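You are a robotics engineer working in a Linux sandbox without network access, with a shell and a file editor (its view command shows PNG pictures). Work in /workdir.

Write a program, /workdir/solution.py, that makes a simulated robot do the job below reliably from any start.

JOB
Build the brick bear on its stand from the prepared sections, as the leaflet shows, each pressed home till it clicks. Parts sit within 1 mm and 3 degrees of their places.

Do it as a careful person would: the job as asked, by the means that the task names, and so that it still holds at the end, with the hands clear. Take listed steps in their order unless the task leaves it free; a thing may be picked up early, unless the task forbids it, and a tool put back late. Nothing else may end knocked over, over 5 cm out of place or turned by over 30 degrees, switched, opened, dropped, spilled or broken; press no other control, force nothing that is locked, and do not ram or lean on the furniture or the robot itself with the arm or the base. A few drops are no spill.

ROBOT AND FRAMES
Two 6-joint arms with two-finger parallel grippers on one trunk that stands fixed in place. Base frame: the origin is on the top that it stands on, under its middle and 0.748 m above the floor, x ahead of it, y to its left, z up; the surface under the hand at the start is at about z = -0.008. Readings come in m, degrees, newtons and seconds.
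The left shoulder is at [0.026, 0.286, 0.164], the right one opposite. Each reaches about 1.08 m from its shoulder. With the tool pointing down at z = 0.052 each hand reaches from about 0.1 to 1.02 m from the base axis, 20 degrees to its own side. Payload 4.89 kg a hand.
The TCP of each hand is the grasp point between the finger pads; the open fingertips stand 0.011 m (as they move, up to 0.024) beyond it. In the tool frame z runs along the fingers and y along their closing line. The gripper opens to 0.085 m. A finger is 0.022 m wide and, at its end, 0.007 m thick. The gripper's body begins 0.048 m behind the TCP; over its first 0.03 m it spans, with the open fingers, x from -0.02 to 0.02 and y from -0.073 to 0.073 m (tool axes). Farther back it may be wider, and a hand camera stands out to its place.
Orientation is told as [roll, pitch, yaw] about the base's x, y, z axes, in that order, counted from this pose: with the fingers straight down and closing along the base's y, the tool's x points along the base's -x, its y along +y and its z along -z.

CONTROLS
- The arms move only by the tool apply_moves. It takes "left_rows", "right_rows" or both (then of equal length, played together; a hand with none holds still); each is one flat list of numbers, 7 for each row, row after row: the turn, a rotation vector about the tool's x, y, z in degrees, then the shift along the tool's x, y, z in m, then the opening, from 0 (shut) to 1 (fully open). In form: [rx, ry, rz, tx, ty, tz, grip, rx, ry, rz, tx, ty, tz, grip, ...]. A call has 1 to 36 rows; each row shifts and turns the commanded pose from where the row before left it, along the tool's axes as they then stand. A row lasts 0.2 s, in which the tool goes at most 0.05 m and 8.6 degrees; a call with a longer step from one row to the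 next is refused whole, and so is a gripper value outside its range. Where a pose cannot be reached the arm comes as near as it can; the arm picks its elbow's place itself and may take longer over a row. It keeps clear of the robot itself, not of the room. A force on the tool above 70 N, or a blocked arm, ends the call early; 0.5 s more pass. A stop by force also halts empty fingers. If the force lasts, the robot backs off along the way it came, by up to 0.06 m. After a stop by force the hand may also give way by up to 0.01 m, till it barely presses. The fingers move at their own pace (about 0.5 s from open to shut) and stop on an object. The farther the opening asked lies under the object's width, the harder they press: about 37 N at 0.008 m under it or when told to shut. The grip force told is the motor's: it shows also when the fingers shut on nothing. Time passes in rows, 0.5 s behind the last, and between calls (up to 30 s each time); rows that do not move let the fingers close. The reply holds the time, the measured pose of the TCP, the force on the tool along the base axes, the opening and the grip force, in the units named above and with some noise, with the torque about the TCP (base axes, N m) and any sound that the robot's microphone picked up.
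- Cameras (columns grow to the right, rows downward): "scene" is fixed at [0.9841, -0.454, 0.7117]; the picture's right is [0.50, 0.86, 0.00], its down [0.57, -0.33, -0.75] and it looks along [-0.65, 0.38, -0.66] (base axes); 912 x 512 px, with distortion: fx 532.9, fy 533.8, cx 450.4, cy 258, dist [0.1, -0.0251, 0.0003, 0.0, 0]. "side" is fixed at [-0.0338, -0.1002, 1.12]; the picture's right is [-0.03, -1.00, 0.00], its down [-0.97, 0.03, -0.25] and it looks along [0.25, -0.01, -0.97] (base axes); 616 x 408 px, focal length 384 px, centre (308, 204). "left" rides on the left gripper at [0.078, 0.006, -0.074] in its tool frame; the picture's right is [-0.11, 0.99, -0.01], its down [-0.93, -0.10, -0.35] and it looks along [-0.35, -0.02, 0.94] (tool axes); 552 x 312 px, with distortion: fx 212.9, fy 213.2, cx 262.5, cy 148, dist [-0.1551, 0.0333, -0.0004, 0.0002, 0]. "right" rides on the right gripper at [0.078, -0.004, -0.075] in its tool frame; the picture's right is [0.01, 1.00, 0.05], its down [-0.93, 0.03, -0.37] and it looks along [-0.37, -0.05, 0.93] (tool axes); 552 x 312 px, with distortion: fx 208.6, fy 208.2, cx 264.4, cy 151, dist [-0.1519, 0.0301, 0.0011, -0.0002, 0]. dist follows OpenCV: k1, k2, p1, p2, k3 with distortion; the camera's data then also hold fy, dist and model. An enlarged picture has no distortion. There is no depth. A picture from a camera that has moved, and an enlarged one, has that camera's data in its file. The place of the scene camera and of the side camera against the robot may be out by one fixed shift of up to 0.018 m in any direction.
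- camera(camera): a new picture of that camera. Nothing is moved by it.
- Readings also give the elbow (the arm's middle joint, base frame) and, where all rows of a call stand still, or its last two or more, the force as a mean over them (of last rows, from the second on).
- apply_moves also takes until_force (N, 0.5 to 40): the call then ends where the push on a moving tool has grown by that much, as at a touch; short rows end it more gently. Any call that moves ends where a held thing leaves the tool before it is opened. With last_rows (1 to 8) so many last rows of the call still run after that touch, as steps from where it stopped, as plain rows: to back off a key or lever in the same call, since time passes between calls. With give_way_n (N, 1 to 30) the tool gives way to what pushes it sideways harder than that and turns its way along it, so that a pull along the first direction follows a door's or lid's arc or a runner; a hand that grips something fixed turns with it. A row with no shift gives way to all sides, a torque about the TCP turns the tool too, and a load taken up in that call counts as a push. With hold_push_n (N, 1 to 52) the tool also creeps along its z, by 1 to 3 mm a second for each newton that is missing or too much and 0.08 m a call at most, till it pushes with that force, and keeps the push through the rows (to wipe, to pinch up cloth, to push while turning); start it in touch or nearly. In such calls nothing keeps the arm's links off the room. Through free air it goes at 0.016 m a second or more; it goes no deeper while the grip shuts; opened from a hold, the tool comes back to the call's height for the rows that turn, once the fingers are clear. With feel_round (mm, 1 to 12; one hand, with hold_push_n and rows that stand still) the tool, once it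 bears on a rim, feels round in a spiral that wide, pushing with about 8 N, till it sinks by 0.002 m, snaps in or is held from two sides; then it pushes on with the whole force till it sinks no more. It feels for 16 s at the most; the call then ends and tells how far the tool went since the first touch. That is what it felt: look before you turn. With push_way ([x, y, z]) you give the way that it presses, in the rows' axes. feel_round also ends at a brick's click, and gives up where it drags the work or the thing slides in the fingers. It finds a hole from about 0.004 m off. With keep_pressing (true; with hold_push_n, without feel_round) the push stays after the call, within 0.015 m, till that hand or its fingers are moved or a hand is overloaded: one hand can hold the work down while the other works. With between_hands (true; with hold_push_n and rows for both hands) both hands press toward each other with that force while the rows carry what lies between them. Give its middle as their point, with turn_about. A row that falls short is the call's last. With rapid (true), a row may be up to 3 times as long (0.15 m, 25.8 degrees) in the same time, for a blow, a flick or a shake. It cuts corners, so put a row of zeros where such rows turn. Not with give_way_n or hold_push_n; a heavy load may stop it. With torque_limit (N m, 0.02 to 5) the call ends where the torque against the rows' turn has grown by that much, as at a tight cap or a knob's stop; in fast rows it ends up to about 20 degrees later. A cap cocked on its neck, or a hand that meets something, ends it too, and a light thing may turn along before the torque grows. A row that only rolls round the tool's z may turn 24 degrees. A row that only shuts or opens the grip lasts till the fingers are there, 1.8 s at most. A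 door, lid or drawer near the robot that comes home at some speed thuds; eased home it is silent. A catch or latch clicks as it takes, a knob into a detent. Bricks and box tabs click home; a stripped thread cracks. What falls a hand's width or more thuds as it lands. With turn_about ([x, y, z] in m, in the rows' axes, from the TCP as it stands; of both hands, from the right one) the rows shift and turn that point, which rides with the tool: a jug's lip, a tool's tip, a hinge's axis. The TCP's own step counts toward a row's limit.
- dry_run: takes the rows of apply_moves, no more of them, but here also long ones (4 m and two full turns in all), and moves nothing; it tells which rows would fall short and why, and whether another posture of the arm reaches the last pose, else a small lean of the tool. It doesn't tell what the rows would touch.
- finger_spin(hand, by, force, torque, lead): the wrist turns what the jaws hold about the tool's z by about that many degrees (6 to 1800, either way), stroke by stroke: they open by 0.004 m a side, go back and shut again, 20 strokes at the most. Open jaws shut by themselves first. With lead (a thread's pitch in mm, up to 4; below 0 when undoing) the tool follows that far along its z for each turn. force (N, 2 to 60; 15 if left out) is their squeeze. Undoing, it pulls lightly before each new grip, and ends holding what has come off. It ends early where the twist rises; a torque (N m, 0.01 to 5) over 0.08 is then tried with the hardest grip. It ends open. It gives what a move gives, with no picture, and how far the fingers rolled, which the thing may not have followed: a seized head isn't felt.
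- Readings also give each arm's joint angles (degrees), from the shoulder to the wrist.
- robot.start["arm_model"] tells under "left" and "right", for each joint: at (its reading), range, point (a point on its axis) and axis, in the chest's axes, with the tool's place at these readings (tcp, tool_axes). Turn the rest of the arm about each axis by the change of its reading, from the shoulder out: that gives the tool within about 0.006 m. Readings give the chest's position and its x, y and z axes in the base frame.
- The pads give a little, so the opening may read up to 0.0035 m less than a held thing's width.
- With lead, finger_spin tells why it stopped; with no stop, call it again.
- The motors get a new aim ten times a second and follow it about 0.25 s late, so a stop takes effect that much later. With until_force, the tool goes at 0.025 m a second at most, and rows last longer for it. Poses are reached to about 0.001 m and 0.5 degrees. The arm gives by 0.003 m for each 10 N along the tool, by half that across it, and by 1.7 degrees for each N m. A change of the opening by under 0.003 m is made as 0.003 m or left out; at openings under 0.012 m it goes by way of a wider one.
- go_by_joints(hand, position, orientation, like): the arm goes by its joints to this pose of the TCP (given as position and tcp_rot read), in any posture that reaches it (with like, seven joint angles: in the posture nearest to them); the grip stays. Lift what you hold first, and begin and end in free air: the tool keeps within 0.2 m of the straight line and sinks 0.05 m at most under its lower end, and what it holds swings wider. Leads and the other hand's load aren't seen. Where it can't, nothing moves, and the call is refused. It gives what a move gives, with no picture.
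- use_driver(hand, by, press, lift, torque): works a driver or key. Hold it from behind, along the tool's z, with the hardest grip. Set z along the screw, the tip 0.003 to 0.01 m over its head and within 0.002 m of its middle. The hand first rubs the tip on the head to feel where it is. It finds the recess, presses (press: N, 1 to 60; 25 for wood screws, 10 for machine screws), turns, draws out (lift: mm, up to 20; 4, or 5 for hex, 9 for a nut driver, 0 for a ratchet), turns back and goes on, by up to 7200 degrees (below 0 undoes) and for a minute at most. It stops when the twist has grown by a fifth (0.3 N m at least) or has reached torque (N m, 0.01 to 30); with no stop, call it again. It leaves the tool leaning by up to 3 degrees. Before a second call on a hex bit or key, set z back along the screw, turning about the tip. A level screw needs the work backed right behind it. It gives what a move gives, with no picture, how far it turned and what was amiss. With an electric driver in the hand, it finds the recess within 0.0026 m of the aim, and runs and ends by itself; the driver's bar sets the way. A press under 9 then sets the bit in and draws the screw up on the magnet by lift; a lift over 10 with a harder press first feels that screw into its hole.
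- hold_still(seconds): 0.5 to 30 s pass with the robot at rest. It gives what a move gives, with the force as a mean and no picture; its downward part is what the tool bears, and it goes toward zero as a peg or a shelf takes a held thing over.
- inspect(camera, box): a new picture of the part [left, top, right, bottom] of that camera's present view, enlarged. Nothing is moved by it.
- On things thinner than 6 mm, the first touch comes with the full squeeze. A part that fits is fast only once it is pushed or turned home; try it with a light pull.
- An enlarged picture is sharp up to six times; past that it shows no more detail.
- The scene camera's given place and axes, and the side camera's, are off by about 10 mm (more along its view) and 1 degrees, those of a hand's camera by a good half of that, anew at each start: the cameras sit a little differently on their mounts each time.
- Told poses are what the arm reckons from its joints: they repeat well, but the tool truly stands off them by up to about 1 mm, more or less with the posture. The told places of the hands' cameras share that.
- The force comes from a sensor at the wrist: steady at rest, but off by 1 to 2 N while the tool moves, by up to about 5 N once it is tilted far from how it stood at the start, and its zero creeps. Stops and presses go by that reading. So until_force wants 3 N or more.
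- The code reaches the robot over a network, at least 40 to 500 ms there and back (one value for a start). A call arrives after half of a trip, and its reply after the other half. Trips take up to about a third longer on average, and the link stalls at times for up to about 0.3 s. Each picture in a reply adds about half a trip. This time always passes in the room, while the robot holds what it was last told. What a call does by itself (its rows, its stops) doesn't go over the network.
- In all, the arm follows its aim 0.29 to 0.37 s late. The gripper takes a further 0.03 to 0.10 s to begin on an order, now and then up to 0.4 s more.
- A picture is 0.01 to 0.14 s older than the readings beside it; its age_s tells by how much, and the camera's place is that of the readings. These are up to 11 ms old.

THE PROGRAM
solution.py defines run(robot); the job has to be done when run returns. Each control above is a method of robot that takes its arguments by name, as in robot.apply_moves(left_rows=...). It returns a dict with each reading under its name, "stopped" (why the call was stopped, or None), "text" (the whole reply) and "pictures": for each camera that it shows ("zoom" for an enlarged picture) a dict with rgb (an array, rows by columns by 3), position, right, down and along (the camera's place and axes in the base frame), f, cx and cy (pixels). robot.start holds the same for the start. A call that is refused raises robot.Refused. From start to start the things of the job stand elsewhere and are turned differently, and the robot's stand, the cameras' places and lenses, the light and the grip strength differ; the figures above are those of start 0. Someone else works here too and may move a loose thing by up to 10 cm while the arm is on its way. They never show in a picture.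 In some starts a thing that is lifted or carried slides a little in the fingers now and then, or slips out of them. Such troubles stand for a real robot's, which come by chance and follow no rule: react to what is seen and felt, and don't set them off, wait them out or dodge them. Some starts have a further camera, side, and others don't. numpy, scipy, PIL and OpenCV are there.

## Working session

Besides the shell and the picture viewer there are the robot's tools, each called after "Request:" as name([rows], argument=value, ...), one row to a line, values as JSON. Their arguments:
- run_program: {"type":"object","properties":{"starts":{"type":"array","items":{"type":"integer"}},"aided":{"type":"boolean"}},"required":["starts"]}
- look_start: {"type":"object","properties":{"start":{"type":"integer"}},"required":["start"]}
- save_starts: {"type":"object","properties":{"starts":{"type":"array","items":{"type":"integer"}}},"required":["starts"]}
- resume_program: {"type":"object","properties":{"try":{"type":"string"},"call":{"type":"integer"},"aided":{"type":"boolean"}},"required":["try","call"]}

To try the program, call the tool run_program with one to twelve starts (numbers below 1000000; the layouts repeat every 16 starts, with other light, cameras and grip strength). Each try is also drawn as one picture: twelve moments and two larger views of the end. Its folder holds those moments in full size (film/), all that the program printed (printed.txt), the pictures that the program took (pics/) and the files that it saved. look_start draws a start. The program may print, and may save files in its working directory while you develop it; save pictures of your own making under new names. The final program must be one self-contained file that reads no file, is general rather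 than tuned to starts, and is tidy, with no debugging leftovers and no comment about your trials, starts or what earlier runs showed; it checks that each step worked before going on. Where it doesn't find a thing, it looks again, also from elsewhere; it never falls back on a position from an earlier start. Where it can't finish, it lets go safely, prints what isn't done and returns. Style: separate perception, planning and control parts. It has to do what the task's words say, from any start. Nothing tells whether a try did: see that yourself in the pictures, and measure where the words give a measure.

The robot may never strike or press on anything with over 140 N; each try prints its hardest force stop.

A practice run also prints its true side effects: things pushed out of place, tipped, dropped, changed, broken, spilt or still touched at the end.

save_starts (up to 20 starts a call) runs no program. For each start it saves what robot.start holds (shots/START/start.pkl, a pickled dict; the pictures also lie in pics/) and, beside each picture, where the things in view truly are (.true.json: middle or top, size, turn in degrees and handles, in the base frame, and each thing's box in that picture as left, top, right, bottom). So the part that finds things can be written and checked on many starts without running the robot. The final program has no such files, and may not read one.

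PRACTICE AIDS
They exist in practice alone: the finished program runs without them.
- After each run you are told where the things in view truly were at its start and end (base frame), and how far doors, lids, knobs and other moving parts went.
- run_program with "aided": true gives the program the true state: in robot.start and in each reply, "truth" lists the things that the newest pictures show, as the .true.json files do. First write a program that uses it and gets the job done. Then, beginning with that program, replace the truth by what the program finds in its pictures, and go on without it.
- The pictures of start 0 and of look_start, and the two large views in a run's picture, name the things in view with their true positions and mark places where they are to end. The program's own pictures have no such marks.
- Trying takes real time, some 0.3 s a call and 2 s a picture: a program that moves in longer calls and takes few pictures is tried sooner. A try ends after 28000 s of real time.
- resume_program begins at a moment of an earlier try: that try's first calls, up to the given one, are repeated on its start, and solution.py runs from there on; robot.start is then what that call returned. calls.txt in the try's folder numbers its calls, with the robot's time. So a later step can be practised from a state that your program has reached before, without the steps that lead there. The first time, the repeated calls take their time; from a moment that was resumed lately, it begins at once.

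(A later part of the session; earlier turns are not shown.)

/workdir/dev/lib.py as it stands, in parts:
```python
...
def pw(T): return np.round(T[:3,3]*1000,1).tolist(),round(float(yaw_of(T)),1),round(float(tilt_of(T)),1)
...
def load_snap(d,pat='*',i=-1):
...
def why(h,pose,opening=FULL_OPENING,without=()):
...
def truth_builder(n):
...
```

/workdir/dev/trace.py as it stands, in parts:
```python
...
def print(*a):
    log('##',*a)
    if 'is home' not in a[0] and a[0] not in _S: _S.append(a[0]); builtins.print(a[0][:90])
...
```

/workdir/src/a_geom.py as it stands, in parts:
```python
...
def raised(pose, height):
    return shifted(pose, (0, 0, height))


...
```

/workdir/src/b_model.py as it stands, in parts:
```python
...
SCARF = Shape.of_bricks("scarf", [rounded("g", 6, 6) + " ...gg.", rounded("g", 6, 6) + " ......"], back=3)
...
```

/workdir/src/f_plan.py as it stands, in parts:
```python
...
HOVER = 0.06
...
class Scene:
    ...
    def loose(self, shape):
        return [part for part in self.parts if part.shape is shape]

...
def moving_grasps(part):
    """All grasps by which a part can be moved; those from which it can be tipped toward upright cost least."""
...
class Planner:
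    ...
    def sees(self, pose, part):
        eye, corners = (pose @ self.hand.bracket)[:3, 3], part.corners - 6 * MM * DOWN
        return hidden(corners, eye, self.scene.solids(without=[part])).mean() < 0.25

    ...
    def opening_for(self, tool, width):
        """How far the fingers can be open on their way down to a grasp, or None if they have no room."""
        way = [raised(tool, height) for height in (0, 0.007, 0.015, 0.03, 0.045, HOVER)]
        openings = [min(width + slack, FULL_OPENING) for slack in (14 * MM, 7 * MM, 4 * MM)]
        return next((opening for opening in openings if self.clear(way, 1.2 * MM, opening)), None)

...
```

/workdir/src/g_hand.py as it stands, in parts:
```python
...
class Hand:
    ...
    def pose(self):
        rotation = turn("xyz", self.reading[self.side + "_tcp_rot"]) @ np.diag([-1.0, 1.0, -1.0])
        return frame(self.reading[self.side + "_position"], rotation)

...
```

```bash
cd /workdir; sed -n 135,165p runs/039_start5011/log.txt | cut -c1-140; cat > /tmp/t1.py <<'E'
exec(open('/workdir/dev/lib.py').read())
b=load_snap('039_start5011','06_*',0); sc=b.scene
print('leaflet',pw(sc.leaflet.pose),sc.leaflet.shape.boxes[0])
for p in sc.parts: print(p.shape.name,pw(p.pose))
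t=truth_builder(3); print('truth leaflet',pw(t.scene.leaflet.pose),t.scene.leaflet.shape.boxes[0])
for p in t.scene.parts: print(p.shape.name,pw(p.pose))
part=sc.loose(SCARF)[0]
G=sorted(moving_grasps(part),key=lambda g:g.cost); print(len(G))
h=b.crew.hands[0]
for g in G[:40]:
    tool=part.pose@g.tool
    print(round(g.cost,2),round(g.width*1000),pw(tool),h.plan.opening_for(tool,g.width),h.plan.sees(raised(tool,HOVER),part),why(h,tool,g.width+0.004,[part]))
E
python3 /tmp/t1.py
```

```text
539 inhand 59 [-9.19 0.29 -1.5 -0.19 47.8 -0.3 ]
539 putplan (([260.3, 122.9, 35.3], 90.0), 55, 28)
553 ! right row 13 the force on the tool cha None [-0.9 0.5 0.4] [260.5, 123.0, 39.0]
556 PUT right ([260.1, 140.2, -8.9], 89.9, 0.0)
556 park right
569 PICK right chest piece ([249.9, 341.5, -8.9], -100.4, 0.0) roll -70 lean 18 0
604 id 60 [254.0, 341.0] 1 0 ('chest piece', ([249.8, 339.8, -9.3], -100.0, 0.0), '0.84 2.88')
613 inhand 61 [ 0.4 0.03 -0.51 0.15 0.05 0.18]
613 putplan (([400.4, -164.1, 10.4], 90.0), 18, 0)
625 ! right row 17 the force on the tool cha None [-0.4 0.2 0.6] [400.5, -164.6, 9.8]
628 PUT right ([400.1, -160.6, -8.9], -179.8, 0.0)
630 STEP first boot
630 park right
639 PICK left boot ([385.8, -51.8, -9.2], 52.3, 0.0) roll -86 lean 0 2
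655 id 62 [388.0, -61.0] 1 0 ('boot', ([385.5, -52.6, -9.1], 52.7, 0.0), '0.83 2.92')
669 inhand 63 [ 0.89 0.53 -0.27 -0. 0.04 0.12]
672 bear [ 0.3 -0.51 0.08 -0.01 0.01 -0.14] 0.93
676 inhand 64 [-0.05 0.03 -0.12 0. -0.01 -0.1 ]
678 hover [0.47 0.17 7.83] [-0.24 -0.11 -0.26] [ 0.39 -0.06 0.16]
680 hover [-0.33 0.11 3.53] [ 0.26 -0.11 0.24] [ 0.04 0.31 -0.07]
682 hover [-0.33 0.11 3.53] [ 0.26 -0.11 0.24] [ 0.03 0.33 -0.08]
684 push [-0.04 0.17 2.43] [ 0.26 -0.11 0.24] [-0.02 -0.01 -0.11]
685 push [-0.22 0.03 1.63] [ 0.26 -0.11 0.24] [ 0.05 -0.12 0.47]
687 push [-0.22 0.03 1.63] [ 0.36 -0.11 0.24] [ 0.37 -0.53 2.9 ]
688 push [-0.22 0.03 1.53] [ 0.36 -0.11 0.24] [ 1.48 -2. 7.94]
690 press [-0.22 0.03 1.63] [ 0.36 -0.11 0.24] [ 0.43 -0.65 3.19]
692 slides [0.14 0.3 1.23] [ 0.36 -0.01 0.24] [-1.74 0.5 1.96]
693 push [0.06 0.19 1.03] [ 0.56 -0.11 0.25] [0.66 1.25 6.92]
695 push [-0.04 0.17 0.13] [ 0.36 -0.11 0.24] [ 0.57 -1.38 7.2 ]
696 push [0.06 0.19 0.13] [ 0.26 -0.01 0.24] [ 1.25 1.09 10.01]
698 ! left None click [-0.72 -2.56 2.96]
leaflet ([521.0, -45.6, -9.2], 14.8, 0.0) [[-0.01 -0.35  0.  ]
 [ 0.33  0.35  0.03]]
ear ([327.7, -112.9, -9.2], 110.4, 0.0)
scarf ([434.9, 287.9, -9.2], 5.9, 0.0)
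hat ([214.4, 32.6, -9.2], 25.5, 0.0)
arm ([434.7, -18.1, -9.2], 91.0, 0.0)
head ([471.3, 163.5, -9.2], -71.3, 0.0)
arm ([369.1, 9.7, -9.2], 6.4, 0.0)
ear ([193.4, -264.6, -8.4], 22.2, 5.4)
truth leaflet ([547.0, -123.4, -9.0], -1.0, 0.0) [[-0.01 -0.22  0.  ]
 [ 0.2   0.22  0.02]]
boot ([164.1, -209.0, -9.0], 83.0, 0.0)
boot ([385.6, -52.2, -9.0], 53.0, 0.0)
leg ([386.0, -204.0, -9.0], 23.0, 0.0)
leg ([277.0, 52.0, -9.0], 12.0, 0.0)
hip piece ([182.0, -393.0, -9.0], -173.0, 0.0)
chest piece ([250.0, 340.0, -9.0], -100.0, 0.0)
scarf ([435.6, 288.0, -9.0], 6.0, 0.0)
arm ([435.0, -18.0, -9.0], -89.0, 0.0)
arm ([369.0, 10.0, -9.0], 7.0, 0.0)
head ([471.8, 163.3, -9.0], -71.0, 0.0)
ear ([143.0, -300.0, -9.0], -156.0, 0.0)
ear ([329.0, -113.0, -9.0], 111.0, 0.0)
hat ([214.0, 34.0, -9.0], -64.0, 0.0)
140
-0.18 48 ([436.0, 277.4, 17.2], 95.9, 162.0) None False [('Leaflet', 'hand', [-11.0, 26.0, -18.0], 0)]
-0.18 48 ([434.7, 290.4, 17.2], 95.9, 162.0) None False [('Leaflet', 'hand', [-11.0, 26.0, -18.0], 0)]
-0.18 48 ([436.6, 271.9, 17.3], 95.9, 145.0) None False [('Leaflet', 'hand', [-11.0, 26.0, -18.0], 0)]
-0.18 48 ([434.1, 295.9, 17.3], 95.9, 145.0) None False [('Leaflet', 'hand', [-11.0, 26.0, -8.0], 0)]
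-0.18 48 ([434.7, 290.4, 17.2], -84.1, 162.0) None False [('Leaflet', 'hand', [-11.0, -33.0, 20.0], 0)]
-0.18 48 ([436.0, 277.4, 17.2], -84.1, 162.0) None False [('Leaflet', 'hand', [-11.0, -33.0, -18.0], 0)]
-0.18 48 ([434.1, 295.9, 17.3], -84.1, 145.0) None False [('Leaflet', 'hand', [-11.0, -33.0, 20.0], 0)]
-0.18 48 ([436.6, 271.9, 17.3], -84.1, 145.0) None False [('head', 'hand', [74.0, -26.0, -68.0], 0), ('Leaflet', 'hand', [-11.0, -33.0, -18.0], 0)]
-0.18 56 ([441.4, 284.5, 15.7], -174.1, 162.0) None False [('Leaflet', 'link', 6, -31), ('Leaflet', 'hand', [-11.0, -37.0, -19.0], 0)]
-0.18 48 ([422.9, 286.6, 17.3], -174.1, 145.0) None False [('Leaflet', 'hand', [-11.0, -33.0, 1.0], 0)]
-0.18 56 ([441.4, 284.5, 15.7], 5.9, 162.0) None False reach/roll -175
-0.18 48 ([422.9, 286.6, 17.3], 5.9, 145.0) None False reach/roll -172
-0.18 48 ([435.3, 283.9, 14.8], 95.9, 180.0) None False [('Leaflet', 'hand', [-11.0, 26.0, -18.0], 0)]
-0.18 48 ([437.1, 266.8, 14.8], 95.9, 125.0) None False [('head', 'hand', [-40.0, 9.0, -78.0], 0), ('Leaflet', 'link', 6, -1), ('Leaflet', 'hand', [-11.0, 26.0, -18.0], 0)]
-0.18 48 ([435.3, 283.9, 14.8], -84.1, 180.0) None False [('Leaflet', 'hand', [-11.0, -33.0, -18.0], 0)]
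-0.18 48 ([433.6, 301.0, 14.8], -84.1, 125.0) None False [('Leaflet', 'hand', [-11.0, -33.0, 20.0], 0)]
-0.18 56 ([435.3, 283.9, 13.3], -174.1, 180.0) None False [('Leaflet', 'hand', [-11.0, -37.0, -0.0], 0)]
-0.18 56 ([435.3, 283.9, 13.3], 5.9, 180.0) None False reach/roll -174
-0.18 48 ([417.8, 286.1, 14.8], 5.9, 125.0) None False reach/roll -173
-0.15 48 ([436.0, 277.4, 17.2], 95.9, 162.0) None False [('Leaflet', 'hand', [-11.0, 26.0, -18.0], 0)]
-0.15 48 ([434.7, 290.4, 17.2], 95.9, 162.0) None False [('Leaflet', 'hand', [-11.0, 26.0, -18.0], 0)]
-0.15 48 ([436.6, 271.9, 17.3], 95.9, 145.0) None False [('Leaflet', 'hand', [-11.0, 26.0, -18.0], 0)]
-0.15 48 ([434.1, 295.9, 17.3], 95.9, 145.0) None False [('Leaflet', 'hand', [-11.0, 26.0, -8.0], 0)]
-0.15 48 ([434.7, 290.4, 17.2], -84.1, 162.0) None False [('Leaflet', 'hand', [-11.0, -33.0, 20.0], 0)]
-0.15 48 ([436.0, 277.4, 17.2], -84.1, 162.0) None False [('Leaflet', 'hand', [-11.0, -33.0, -18.0], 0)]
-0.15 48 ([434.1, 295.9, 17.3], -84.1, 145.0) None False [('Leaflet', 'hand', [-11.0, -33.0, 20.0], 0)]
-0.15 48 ([436.6, 271.9, 17.3], -84.1, 145.0) None False [('head', 'hand', [74.0, -26.0, -68.0], 0), ('Leaflet', 'hand', [-11.0, -33.0, -18.0], 0)]
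-0.15 56 ([441.4, 284.5, 15.7], -174.1, 162.0) None False [('Leaflet', 'link', 6, -31), ('Leaflet', 'hand', [-11.0, -37.0, -19.0], 0)]
-0.15 48 ([422.9, 286.6, 17.3], -174.1, 145.0) None False [('Leaflet', 'hand', [-11.0, -33.0, 1.0], 0)]
-0.15 56 ([441.4, 284.5, 15.7], 5.9, 162.0) None False reach/roll -175
-0.15 48 ([422.9, 286.6, 17.3], 5.9, 145.0) None False reach/roll -172
-0.15 48 ([435.3, 283.9, 14.8], 95.9, 180.0) None False [('Leaflet', 'hand', [-11.0, 26.0, -18.0], 0)]
-0.15 48 ([437.1, 266.8, 14.8], 95.9, 125.0) None False [('head', 'hand', [-40.0, 9.0, -78.0], 0), ('Leaflet', 'link', 6, -1), ('Leaflet', 'hand', [-11.0, 26.0, -18.0], 0)]
-0.15 48 ([435.3, 283.9, 14.8], -84.1, 180.0) None False [('Leaflet', 'hand', [-11.0, -33.0, -18.0], 0)]
-0.15 48 ([433.6, 301.0, 14.8], -84.1, 125.0) None False [('Leaflet', 'hand', [-11.0, -33.0, 20.0], 0)]
-0.15 56 ([435.3, 283.9, 13.3], -174.1, 180.0) None False [('Leaflet', 'hand', [-11.0, -37.0, -0.0], 0)]
-0.15 56 ([435.3, 283.9, 13.3], 5.9, 180.0) None False reach/roll -174
-0.15 48 ([417.8, 286.1, 14.8], 5.9, 125.0) None False reach/roll -173
-0.03 48 ([435.0, 287.4, 17.2], 95.9, 162.0) None False [('Leaflet', 'hand', [-11.0, 26.0, -18.0], 0)]
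-0.03 48 ([437.0, 267.5, 17.2], 95.9, 162.0) None False [('Leaflet', 'hand', [-11.0, 26.0, -18.0], 0)]
```

View /workdir/runs/039_start5011/film.png

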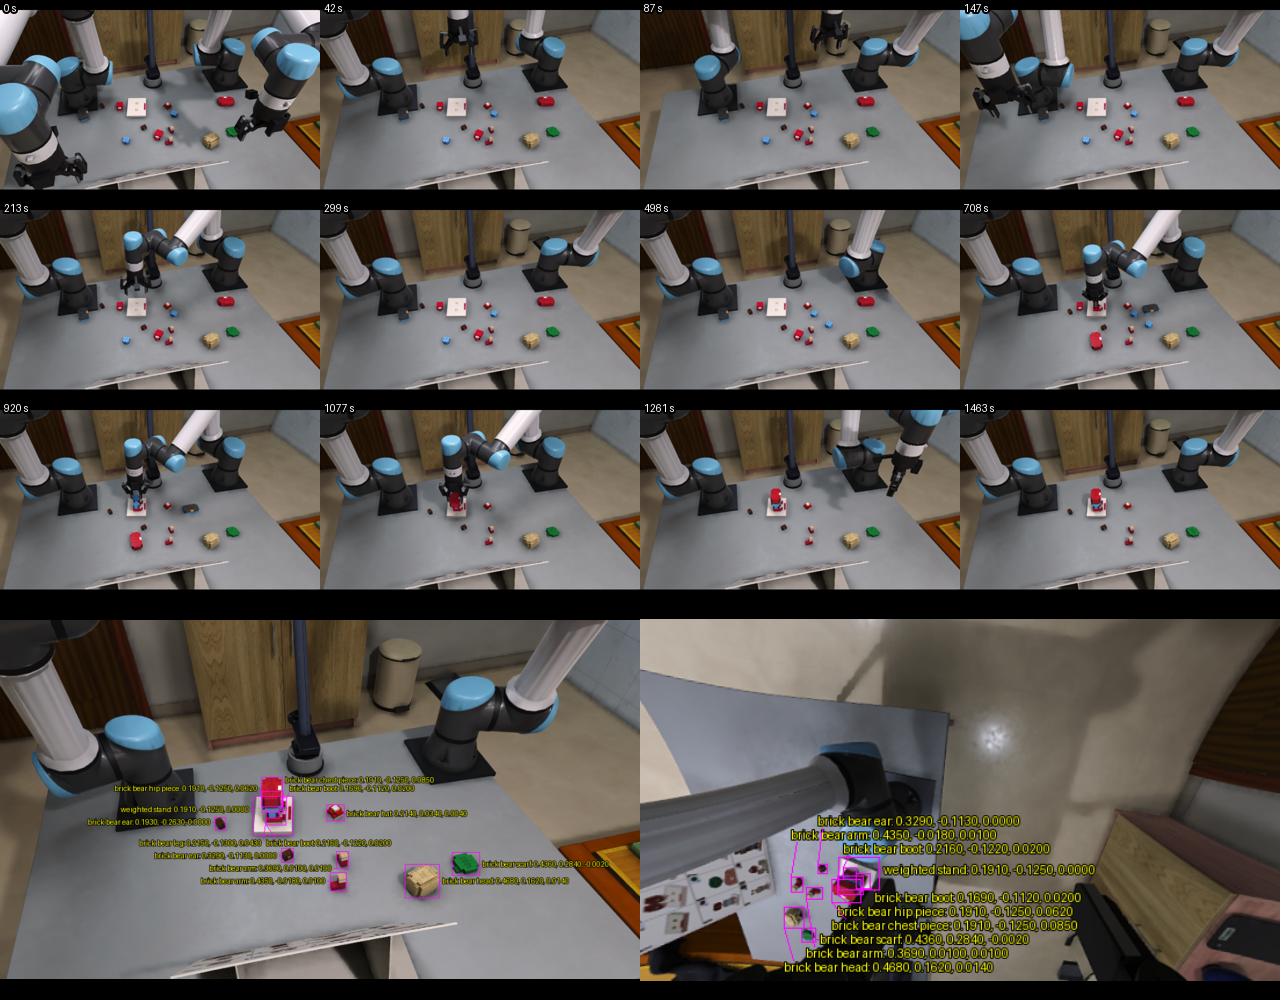

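```bash
cd /workdir; grep -n "leaflet" src/*.py | cut -c1-170; sed -n '/^def find_leaflet_foot/,$p' src/d_find.py; cat src/h_look.py; grep -an -i "leaflet" runs/039_start5011/log.txt | head; cat dev/trace.py | head -80
```

```text
src/b_model.py:3:# The bear, as the leaflet shows it
src/d_find.py:319:def find_leaflet_foot(view, level):
src/f_plan.py:57:        self.level, self.parts, self.bear, self.leaflet, self.rough, self.upset = 0.0, [], None, None, [], {}
src/f_plan.py:60:        return [thing for thing in (*self.parts, self.bear, self.leaflet) if thing and thing not in without]
src/f_plan.py:83:        later.level, later.leaflet, later.bear = self.level, self.leaflet, Thing(bear_after(index), self.bear.pose)
src/f_plan.py:110:    def note_leaflet(self, view, ends):
src/f_plan.py:113:        self.leaflet = self.sighted(Leaflet(np.hypot(x, y)), pose, view)
src/f_plan.py:233:        return not scene.touches(balls, 15 * MM, [*scene.parts, scene.leaflet])
src/h_look.py:95:        if not scene.leaflet and view.pose[0, 2] > 0.2 and (ends := find_leaflet_foot(view, scene.level)) is not None:
src/h_look.py:96:            scene.note_leaflet(view, ends)
src/h_look.py:101:            known = scene.things(without=[scene.leaflet, *doubted])
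src/h_look.py:122:            return scene.bear and scene.leaflet and not self.missing()
src/h_look.py:153:        body = (recognise(view, spot, [thing.shape], fallen, scene.things([thing, scene.leaflet]), [thing.pose])
def find_leaflet_foot(view, level):
    """The ends of the nearest long printed line that runs across in front of the robot, or None."""
    patch = Patch(view, np.array([0.8, 0, level]), 0.45, 2 * MM)
    grey = cv2.blur(np.log(patch.tints.mean(axis=2) + 0.05), (1, 5))
    dark = cv2.morphologyEx(grey, cv2.MORPH_BLACKHAT, np.ones((1, 7)))
    dark *= cv2.erode(np.uint8(patch.seen), np.ones((9, 9)))
    marks = np.argwhere((dark > 0.06) & (dark == cv2.dilate(dark, np.ones((1, 5)))))
    points, lines = patch.point(marks[:, ::-1]), []
    for yaw in np.arange(-25, 25, 0.5):
        ahead, across, _ = (points @ turn("z", yaw)).T
        counts = np.convolve(np.histogram(ahead, 600, (0, 600 * patch.grain))[0], np.ones(3), "same")
        for index in np.flatnonzero(counts * patch.grain > 0.24):
            distance = (index + 0.5) * patch.grain
            along = np.sort(across[np.abs(ahead - distance) < 1.5 * patch.grain])
            runs = np.split(along, np.flatnonzero(np.diff(along) > 8 * MM) + 1)
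            along = np.concatenate([[]] + [run for run in runs if len(run) > 10])
            if len(along) * patch.grain > 0.22:
                ends = np.array([(distance, along[0], level), (distance, along[-1], level)]) @ turn("z", yaw).T
                lines.append((ends[:, 0].mean() - 0.1 * len(along) * patch.grain, ends))
    return min(lines, key=lambda line: line[0])[1] if lines else None


# ======================================================================================
# Control: moving about and looking
# ======================================================================================

# Where the left hand looks over the table from, as x, y and the side its camera is on; the right mirrors them.
STATIONS = [(0.42, 0.15, 180), (0.22, -0.1, 0)]
MORE_STATIONS = [(0.42, -0.12, 180), (0.3, -0.05, 90), (0.33, 0.1, -90), (0.42, 0.2, 30), (0.48, 0.4, 180)]
# The views that gauge a hand's camera: the wrist's roll, the height, and how far the hand stands to one side.
GAUGE_VIEWS = [(0, 0.22, 0.11), (0, 0.2, -0.11), (-120, 0.11, 0), (0, 0.08, 0), (120, 0.11, 0)]
SURVEY_HEIGHT, PARK_HEIGHT = 0.34, 0.55


class Crew:
    """The two hands, of which one works at a time, and what they have seen."""

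    def __init__(self, robot):
        self.scene, self.microphone, self.done = Scene(), Microphone(), 0
        self.hands = [Hand(robot, side, self.scene, self.microphone) for side in ("left", "right")]
        self.fixed = [FixedCamera(robot, name) for name in ("side", "scene") if name in robot.start["pictures"]]

    def go(self, hand, pose):
        route = hand.plan.route(pose) or hand.plan.detour(pose)
        if not route:
            raise Setback(f"the {hand.side} arm has no free way")
        hand.follow(route)

    def rise(self, hand):
        """Goes straight up until the hand has room to open wide."""
        height = next((height for height in np.arange(0, 0.2, 0.02)
                       if hand.plan.clear([raised(hand.aim, height - 0.01)], 10 * MM, FULL_OPENING)
                       and hand.plan.clear([raised(hand.aim, height - 0.01)], 10 * MM)), HOVER)
        hand.move(raised(hand.aim, height), 0.015, rest=0)
        if not hand.load:
            hand.opening = FULL_OPENING

    def park(self, hand):
        if not hand.parked:
            linkage = hand.linkage
            position = linkage.around_base(0.3, 135 * linkage.outward, PARK_HEIGHT)
            self.go(hand, linkage.pose(position, np.clip(linkage.roll(hand.aim), -150, 150)))
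            hand.parked = True

    def get_clear(self, hand):
        """Goes up from the work, or else all the way out by another route."""
        if not hand.parked:
            try:
                self.rise(hand)
            except Setback:
                self.park(hand)

    def use(self, hand):
        for other in self.hands:
            if other is not hand:
                self.park(other)
        if hand and hand.level is not None:
            self.scene.relevel(hand.level)

    def busy_first(self):
        return sorted(self.hands, key=lambda hand: hand.parked)

    def at_stations(self, stations):
        for hand in self.busy_first():
            self.use(hand)
            side = hand.linkage.outward
            for x, y, facing in stations:
                if route := hand.plan.route(tool_down((x, side * y, SURVEY_HEIGHT), side * facing)):
                    hand.follow(route)
                    yield hand

    def around(self, point):
        hand = self.busy_first()[0]
        roll = hand.linkage.roll(hand.aim)
        for change in (0, 120, 240):
            if route := hand.plan.viewpoint(point, 0.28, roll + change + np.array([0, 30, -30])):
                hand.follow(route)
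                yield hand

    def everywhere(self):
        yield from self.at_stations(STATIONS)
        yield from self.at_stations(MORE_STATIONS)
        self.use(None)
        yield from self.fixed

    def missing(self):
        """The shapes of which fewer are known than are still needed."""
        wanted = [step.shape for step in STEPS[self.done:]]
        have = [thing.shape for thing in self.scene.parts + [hand.load for hand in self.hands] if thing]
        return [shape for shape in dict.fromkeys(wanted) if have.count(shape) < wanted.count(shape)]

    def scan(self, camera, doubted=()):
        """Has a closer look at everything in a camera's view that the scene does not explain."""
        scene, view, tried = self.scene, camera.look(), []
        if not scene.leaflet and view.pose[0, 2] > 0.2 and (ends := find_leaflet_foot(view, scene.level)) is not None:
            scene.note_leaflet(view, ends)
        view.screens += scene.solids(without=[scene.bear, *scene.parts])
        shapes = [bear_after(self.done), *dict.fromkeys(step.shape for step in STEPS[self.done:])]
        for _ in range(24):
            fallen = [shape for shape in self.missing() if shape in scene.upset]
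            known = scene.things(without=[scene.leaflet, *doubted])
            spots = [spot for shape in fallen for spot in likely_spots(view, scene.upset[shape], shape, known)]
            spots += strange_spots(view, scene.level, scene.solids(8 * MM, doubted))
            spots = [spot for spot in spots if all(np.linalg.norm(spot - other) > 0.02 for other in tried)]
            if not spots:
                break
            tried.append(spots[0])
            if body := recognise(camera.look(spots[:1], 0.09), spots[0], shapes, fallen, known):
                if body.shape in scene.upset:
                    body.pose = right_way_up(body, body.pose)
                scene.note(body)

    def search(self, cameras, found, **options):
        for camera in cameras:
            self.scan(camera, **options)
            if found():
                return True
        return False

    def survey(self):
        def complete():
            return scene.bear and scene.leaflet and not self.missing()

        scene = self.scene
        for hand in self.hands:
            if not hand.parked:
                hand.move(at_height(hand.aim, max(hand.aim[2, 3], SURVEY_HEIGHT + 0.02)))
        if not complete() and not self.search(self.everywhere(), complete) and not scene.bear:
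            raise Setback("the stand was not found")

    def find_bear(self):
        old = self.scene.bear
        if not self.search(self.around(old.middle), lambda: self.scene.bear is not old, doubted=[old]):
            raise Setback("the stand was not found again")

    def look_for(self, lost):
        """Looks round for a part that is no longer where it was."""
        self.scene.doubt(lost)
        self.search(self.around(self.scene.upset[lost.shape]), lambda: lost.shape not in self.missing())

    def find_part(self, shape):
        near = self.scene.upset.setdefault(shape, np.append(WORK_AREA.mean(axis=0), self.scene.level))
        cameras = itertools.chain(self.around(near), self.everywhere())
        if not self.search(cameras, lambda: shape not in self.missing()):
            raise Setback(f"a loose {shape.name} was not found")

    def examine(self, hand, thing):
        """Looks closely at a thing that is meant to be in the hand's view, and fits it there."""
        scene = self.scene
        view = hand.look(thing.corners, 18 * MM if hand.mount.gauged else 30 * MM)
        view.screens += scene.solids(without=[thing])
        spot, fallen = view.onto_level(view.project(thing.middle), scene.level), scene.upset.keys() & [thing.shape]
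        body = (recognise(view, spot, [thing.shape], fallen, scene.things([thing, scene.leaflet]), [thing.pose])
                or confirm(view, spot, thing))
        if body and fallen:
            body.pose = right_way_up(body, thing.pose)
        return body

    def touch_table(self, hand):
        for spot in self.scene.free_spots()[:40:2]:
            over = hand.linkage.pose(spot + (0, 0, tip_reach(0) + 0.02), 0)
            if hand.linkage.stretch(spot) < 0.2 and hand.plan.clear([over], 0.025, 0) and hand.plan.route(over):
                hand.opening = 0
                self.go(hand, raised(over, 0.04))
                if not hand.feel_to(over, 5 * MM, 6) and hand.feel_to(raised(over, -0.04), 1.2 * MM, 4):
                    hand.level = hand.pose[2, 3] - tip_reach(0)
                hand.move(raised(over, 0.05), 0.02)
                hand.opening = FULL_OPENING
                if hand.level is not None:
                    return
        raise Setback(f"the {hand.side} hand did not find the table")

    def gauge(self, hand):
        """Finds the table's level by touch, and the camera's mount from several views of one thing."""
        scene = self.scene
        self.use(hand)
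        if hand.level is None:
            self.touch_table(hand)
        scene.relevel(hand.level)
        scene.regauge()
        things = sorted([scene.bear, *scene.parts],
                        key=lambda thing: hand.linkage.stretch(thing.middle) - 6 * thing.shape.high[0])
        for thing in things[:4]:
            sightings = []
            for roll, height, aside in GAUGE_VIEWS:
                rolls = roll + np.array([0, 30, -30])
                if route := hand.plan.viewpoint(thing.middle, scene.level + height, rolls, aside):
                    hand.follow(route)
                    if body := self.examine(hand, thing):
                        sightings.append(body)
                        thing = scene.note(body)
            if len(sightings) > 3 and (body := gauge_mount(hand.mount, sightings, scene.level)):
                scene.regauge()
                scene.note(body)
                return
        raise Setback(f"the {hand.side} camera could not be gauged")
3:19 leaflet [[0.599, -0.36, 0.0], [0.423, 0.273, 0.0]]

# ---- development tracing (not part of the final program)
import builtins,pickle,time,traceback
np.set_printoptions(precision=2,suppress=True,linewidth=200)
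_TR=[None]; _S=[]; _T=[0.0]; _B=[]; _REC=[]
def log(*a): builtins.print(' '.join(' '.join(str(x) for x in ('%.0f'%_T[0],)+a).split()),file=open('log.txt','a'))
def print(*a):
    log('##',*a)
    if 'is home' not in a[0] and a[0] not in _S: _S.append(a[0]); builtins.print(a[0][:90])
def pv(T): return np.concatenate([T[:3,3]*1000,to_rotvec(T[:3,:3])])
def pw(T): return np.round(T[:3,3]*1000,1).tolist(),round(float(yaw_of(T)),1),round(float(tilt_of(T)),1)
def hook(owner,name,after=None,before=None):
    f=owner[name] if isinstance(owner,dict) else getattr(owner,name)
    def g(*a,**k):
        if before: before(*a,**k)
        r=f(*a,**k)
        if after: after(r,*a,**k)
        return r
    owner.__setitem__(name,g) if isinstance(owner,dict) else setattr(owner,name,g)
G=globals()
def _send(r,h,poses,**k):
    _T[0]=h.reading['time']
    if r or h.reading.get('heard'): log('  !',h.side,r and (r[11:17]+r.split(':')[1][:26]),h.reading.get('heard'),h.force,pw(h.pose)[0] if r else '')
hook(Hand,'send',_send)
def _view(r,v,picture,*a,**k): v.picture=picture; v.truth=_TR[0]
hook(View,'__init__',_view)
def _id(r,view,spot,shapes,fallen,known,guesses=()):
    tr=''
    if r and view.truth:
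        T=[t for t in view.truth if t['name'].endswith(r.shape.name)]; m=transform(r.pose,r.shape.middle)
        if T: t=min(T,key=lambda t:np.linalg.norm(t['centre']-m)); tr='true d%.0f t%d'%(1000*np.linalg.norm(t['centre']-m),t.get('tilt',0))
    log(' id',len(_REC),np.round(spot[:2]*1000).tolist(),len(shapes),len(fallen),r and (r.shape.name,pw(r.pose),'%.2f %.2f'%(r.support,r.likeness)),tr)
    sc=_B[0].scene
    _REC.append(dict(kind='id',truth=view.truth,t=_T[0],level=sc.level,bear=sc.bear and sc.bear.pose,parts=[(p.shape.name,p.pose) for p in sc.parts],known=[(p.shape.name,p.pose) for p in known],guesses=guesses,picture=view.picture,error=view.mount.error,gauged=view.mount.gauged,screens=view.screens[:len(view.screens)-len(known)*bool(fallen)],spot=spot,shapes=[s.name for s in shapes],fallen=[s.name for s in fallen],result=r and (r.shape.name,r.pose,r.support,r.likeness),done=_B[0].crew.done))
hook(G,'recognise',_id)
hook(G,'confirm',lambda r,*a: log(' confirm',r and (pw(r.pose),'%.2f %.2f'%(r.support,r.likeness))))
hook(G,'socket_likeness',lambda r,v,s,p: log(' socket %.2f'%r,round(tilt_of(p))))
def _ss(r,view,level,solids,*a):
    if _B[0].crew.hands[0].mount.gauged and _B[0].crew.hands[1].mount.gauged:
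        log(' spots',len(_REC),len(r)); sc=_B[0].scene
        if not _REC or not any(d['picture'] is view.picture for d in _REC[-30:]):
            _REC.append(dict(kind='scan',truth=view.truth,t=_T[0],level=level,bear=sc.bear and sc.bear.pose,parts=[(p.shape.name,p.pose) for p in sc.parts],picture=view.picture,error=view.mount.error,gauged=view.mount.gauged,screens=view.screens,solids=solids,result=r,done=_B[0].crew.done))
hook(G,'strange_spots',_ss)
def _ih(r,view,shape,held):
    log(' inhand',len(_REC),pv(inverse(held)@r))
    _REC.append(dict(kind='hand',picture=view.picture,error=view.mount.error,gauged=True,screens=view.screens,tool=view.tool,shape=shape.name,held=held,result=r))
hook(G,'fit_in_hand',_ih)
hook(G,'gauge_mount',lambda r,m,s,l: log('GAUGE',pv(m.error),'level %.4f'%l,np.array([b.support for b in s]),r and (r.shape.name,round(r.support,2),pw(r.pose))))
hook(G,'find_leaflet_foot',lambda r,*a: log('leaflet',r is not None and np.round(r,3).tolist()))
hook(Crew,'scan',before=lambda c,cam,**k: log('SCAN',getattr(cam,'side',None) and (cam.side,pw(cam.pose))))
hook(Crew,'park',before=lambda c,h: h.parked or log('park',h.side))
hook(Builder,'__init__',lambda r,b,robot: _B.append(b))
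hook(Builder,'pick_up',before=lambda b,h,p,t,g=(): log('PICK',h.side,p.shape.name,pw(p.pose),'roll %.0f lean %.0f'%(h.linkage.roll(t),180-tilt_of(t)),len(g)))
hook(Builder,'put_down',lambda r,b,h: log('PUT',h.side,pw(b.scene.parts[-1].pose)))
hook(Planner,'put_down',lambda r,p,a: log(' putplan',r is not None and (pw(r)[:2],round(180-tilt_of(r)),round(tilt_of(r@p.hand.load.pose)))))
hook(Builder,'will_be_awkward',lambda r,b,p: log('part',p.shape.name,pw(p.pose),'AWKWARD'*r))
hook(Builder,'tamp',lambda r,b,h,s: log('TAMPED',r,h.microphone.shut-h.microphone.shut_before),before=lambda *a: log('TAMP'))
hook(Builder,'view_section',lambda r,*a: log('SECTION',r and (r[0].support,r[1])))
hook(Builder,'insert',lambda r,*a: log('INSERTED',r))
def _snap(b,step):
    log('STEP',step.name); sc=b.scene
    pickle.dump(dict(t=_T[0],done=b.crew.done,level=sc.level,parts=[(p.shape.name,p.pose) for p in sc.parts],bear=sc.bear.pose,leaflet=sc.leaflet and (sc.leaflet.shape.boxes,sc.leaflet.pose),
        hands=[{k:getattr(h,k) for k in('aim','opening','parked','level')}|dict(error=h.mount.error) for h in b.crew.hands],arm_model=b.robot.start['arm_model']),open('snap_%02d_%d.pkl'%(b.crew.done,_T[0]),'wb'))
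hook(Builder,'build',before=_snap)
def _fe(r,bodies,reach,mount=None):
    if isinstance(r.shape,Assembly) and r.pivot.any(): log(' bear',pv(inverse(r.guess)@r.pose),'%.2f'%r.support)
hook(G,'fit_edges',_fe)
import sys
def _go(r,t,aim):
    R=_B[0].scene.bear.pose[:3,:3]
    log('   ',sys._getframe(2).f_code.co_name,t.offset@R*1000,to_rotvec(t.hand.pose[:3,:3]@t.target[:3,:3].T)@R,t.force@R)
hook(Touch,'go',_go)
class _Robot:
    def __init__(s,r): s.r=r
    def __getattr__(s,k): return getattr(s.r,k)
    def inspect(s,**k):
        r=s.r.inspect(**k); _TR[0]=r.get('truth'); return r
    def camera(s,**k):
        r=s.r.camera(**k); _TR[0]=r.get('truth'); return r
    def dry_run(s,**k):
```

```bash
cd /workdir; for f in runs/0{29,33,35,36,39}_*/log.txt; do echo "$(basename $(dirname $f)) $(grep -a '^[0-9]* leaflet' $f | tr '\n' ' ' | cut -c1-110)"; done; ls runs/039_start5011/pics | head -30; sed -n 1,50p src/d_find.py
```

```text
029_start17 16 leaflet [[0.489, -0.242, 0.0], [0.511, 0.176, 0.0]] 
029_start18 20 leaflet [[0.588, -0.218, 0.0], [0.561, 0.158, 0.0]] 
029_start21 19 leaflet [[0.511, -0.242, 0.0], [0.53, 0.198, 0.0]] 
029_start24 17 leaflet [[0.576, -0.364, 0.0], [0.572, 0.092, 0.0]] 
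029_start26 16 leaflet [[0.505, -0.092, 0.0], [0.544, 0.322, 0.0]] 
029_start28 16 leaflet [[0.523, -0.162, 0.0], [0.547, 0.284, 0.0]] 
029_start29 14 leaflet [[0.499, -0.108, 0.0], [0.46, 0.26, 0.0]] 
029_start3 14 leaflet [[0.537, -0.328, 0.0], [0.544, 0.066, 0.0]] 
029_start30 16 leaflet [[0.507, -0.138, 0.0], [0.527, 0.3, 0.0]] 
029_start31 17 leaflet [[0.501, -0.324, 0.0], [0.501, 0.072, 0.0]] 
029_start71 18 leaflet [[0.534, -0.228, 0.0], [0.56, 0.198, 0.0]] 
033_start0 16 leaflet [[0.477, -0.218, 0.0], [0.488, 0.168, 0.0]] 
033_start10 17 leaflet [[0.514, -0.092, 0.0], [0.562, 0.328, 0.0]] 
033_start11 21 leaflet [[0.521, -0.148, 0.0], [0.496, 0.264, 0.0]] 
033_start3 14 leaflet [[0.537, -0.328, 0.0], [0.544, 0.066, 0.0]] 
033_start5 18 leaflet [[0.511, -0.234, 0.0], [0.53, 0.196, 0.0]] 
033_start6 16 leaflet [[0.544, -0.106, 0.0], [0.54, 0.31, 0.0]] 
033_start7 17 leaflet [[0.553, -0.22, 0.0], [0.578, 0.196, 0.0]] 
033_start9 20 leaflet [[0.544, -0.182, 0.0], [0.578, 0.248, 0.0]] 
035_start100 15 leaflet [[0.518, -0.262, 0.0], [0.507, 0.178, 0.0]] 
035_start101 18 leaflet [[0.506, -0.232, 0.0], [0.528, 0.2, 0.0]] 
035_start102 16 leaflet [[0.545, -0.118, 0.0], [0.545, 0.304, 0.0]] 
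035_start103 16 leaflet [[0.547, -0.242, 0.0], [0.577, 0.174, 0.0]] 
035_start104 17 leaflet [[0.562, -0.302, 0.0], [0.555, 0.114, 0.0]] 
035_start105 18 leaflet [[0.547, -0.174, 0.0], [0.58, 0.242, 0.0]] 
035_start106 16 leaflet [[0.517, -0.088, 0.0], [0.554, 0.326, 0.0]] 
035_start107 20 leaflet [[0.533, -0.146, 0.0], [0.507, 0.276, 0.0]] 
035_start96 13 leaflet [[0.472, -0.21, 0.0], [0.485, 0.174, 0.0]] 
035_start97 16 leaflet [[0.49, -0.232, 0.0], [0.511, 0.184, 0.0]] 
035_start98 18 leaflet [[0.58, -0.22, 0.0], [0.551, 0.146, 0.0]] 
035_start99 17 leaflet [[0.536, -0.318, 0.0], [0.542, 0.076, 0.0]] 
036_start0 16 leaflet [[0.477, -0.218, 0.0], [0.488, 0.168, 0.0]] 
036_start12 17 leaflet [[0.524, -0.17, 0.0], [0.551, 0.278, 0.0]] 
036_start13 16 leaflet [[0.501, -0.124, 0.0], [0.46, 0.264, 0.0]] 
036_start14 19 leaflet [[0.499, -0.12, 0.0], [0.522, 0.304, 0.0]] 
036_start15 16 leaflet [[0.502, -0.33, 0.0], [0.498, 0.082, 0.0]] 
036_start3 14 leaflet [[0.537, -0.328, 0.0], [0.544, 0.066, 0.0]] 
036_start6 16 leaflet [[0.544, -0.102, 0.0], [0.54, 0.31, 0.0]] 
036_start7 17 leaflet [[0.553, -0.22, 0.0], [0.578, 0.2, 0.0]] 
039_start10000 17 leaflet [[0.47, -0.204, 0.0], [0.48, 0.18, 0.0]] 
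039_start1004 18 leaflet [[0.515, -0.174, 0.0], [0.542, 0.26, 0.0]] 
039_start20013 14 leaflet [[0.49, -0.12, 0.0], [0.446, 0.268, 0.0]] 
039_start2013 16 leaflet [[0.495, -0.12, 0.0], [0.458, 0.264, 0.0]] 
039_start30003 18 leaflet [[0.532, -0.31, 0.0], [0.538, 0.08, 0.0]] 
039_start3006 21 leaflet [[0.505, -0.13, 0.0], [0.528, 0.306, 0.0]] 
039_start4015 18 leaflet [[0.508, -0.33, 0.0], [0.504, 0.082, 0.0]] 
039_start5011 19 leaflet [[0.599, -0.36, 0.0], [0.423, 0.273, 0.0]] 
039_start6008 18 leaflet [[0.569, -0.34, 0.0], [0.561, 0.098, 0.0]] 
039_start7001 20 leaflet [[0.54, -0.18, 0.0], [0.57, 0.248, 0.0]] 
039_start8011 22 leaflet [[0.532, -0.164, 0.0], [0.506, 0.268, 0.0]] 
039_start9012 17 leaflet [[0.528, -0.262, 0.0], [0.52, 0.18, 0.0]] 
000_left.json
000_left.png
000_right.json
000_right.png
000_scene.json
000_scene.png
000_side.json
000_side.png
013_left.json
013_left.png
014_zoom.json
014_zoom.png
015_zoom.json
015_zoom.png
016_zoom.json
016_zoom.png
017_zoom.json
017_zoom.png
019_zoom.json
019_zoom.png
020_zoom.json
020_zoom.png
021_zoom.json
021_zoom.png
022_zoom.json
022_zoom.png
024_zoom.json
024_zoom.png
025_zoom.json
025_zoom.png


# ======================================================================================
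# Perception: finding things on the table
# ======================================================================================

# The bricks' colours as shares of the grey table's red, green and blue, in the order of COLOURS.
TINTS = np.array([(1, 1, 1), (1.45, 1.42, 1.37), (1.15, 0.22, 0.21), (0.85, 1.22, 1.5), (0.2, 0.78, 0.32),
                  (1.35, 1.22, 0.83), (0.52, 0.3, 0.21), (0.5, 0.5, 0.5), (1.4, 1.04, 0.2), (1.3, 0.8, 0.92)])
SHADES = {1.0: 0.6, 0.65: 0.15, 0.42: 0.15, 0.27: 0.1}
GLARES = {0.0: 0.6, 0.35: 0.2, 0.6: 0.1, 0.9: 0.06, 1.3: 0.04}
WORK_AREA = np.array([(-0.08, -0.58), (0.7, 0.58)])
ON_TABLE = [4 * MM, 4 * MM, 0.5 * MM, 0.1, 0.1, 6]
TUMBLED = [10 * MM, 10 * MM, 15 * MM, 15, 15, 15]
UNGAUGED = [10 * MM, 10 * MM, 10 * MM, 0.7, 0.7, 6]


def colour_features(tints):
    """Two coordinates of hue and saturation, and the logarithm of the brightness."""
    red, green, blue = np.moveaxis(tints, -1, 0)
    bright = tints.max(axis=-1) + 0.1
    return (red - (green + blue) / 2) / bright, 0.866 * (green - blue) / bright, np.log(bright)


def colour_evidence(tints):
    """For each colour and pixel, how much likelier that colour is than anything at all, as a logarithm."""
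    a, b, bright = colour_features(tints)

    def density(tint, hue_spread, bright_spread):
        a0, b0, bright0 = map(float, colour_features(tint))
        hue_spread += 0.16 * float(np.hypot(a0, b0))
        distance = ((a - a0) ** 2 + (b - b0) ** 2) / hue_spread ** 2 + ((bright - bright0) / bright_spread) ** 2
        return np.exp(-np.minimum(distance, 60) / 2) / (hue_spread ** 2 * bright_spread)

    table = 0.8 * density(TINTS[0], 0.025, 0.06) + 0.2 * density(0.75 * TINTS[0], 0.035, 0.3)
    bricks = [sum(p * q * density(np.hypot(shade * tint, shade * glare), 0.04, 0.18)
                  for shade, p in SHADES.items() for glare, q in GLARES.items()) for tint in TINTS[1:]]
    anything = 0.7 * table + 0.033 * sum(bricks) + 0.02
    return np.log(np.array([anything] + bricks) / anything * 0.95 + 0.05).astype(np.float32)


class Patch:
    """A square of the table as a view shows it, laid out flat: columns run along x and rows along y.

    The colours that the known things account for do not count as evidence.
    """

    def __init__(self, view, centre, half, grain, known=()):
        self.view, self.grain, self.centre, self.corner = view, grain, centre, centre - (half, half, 0)
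        size = int(2 * half / grain) + 1
```

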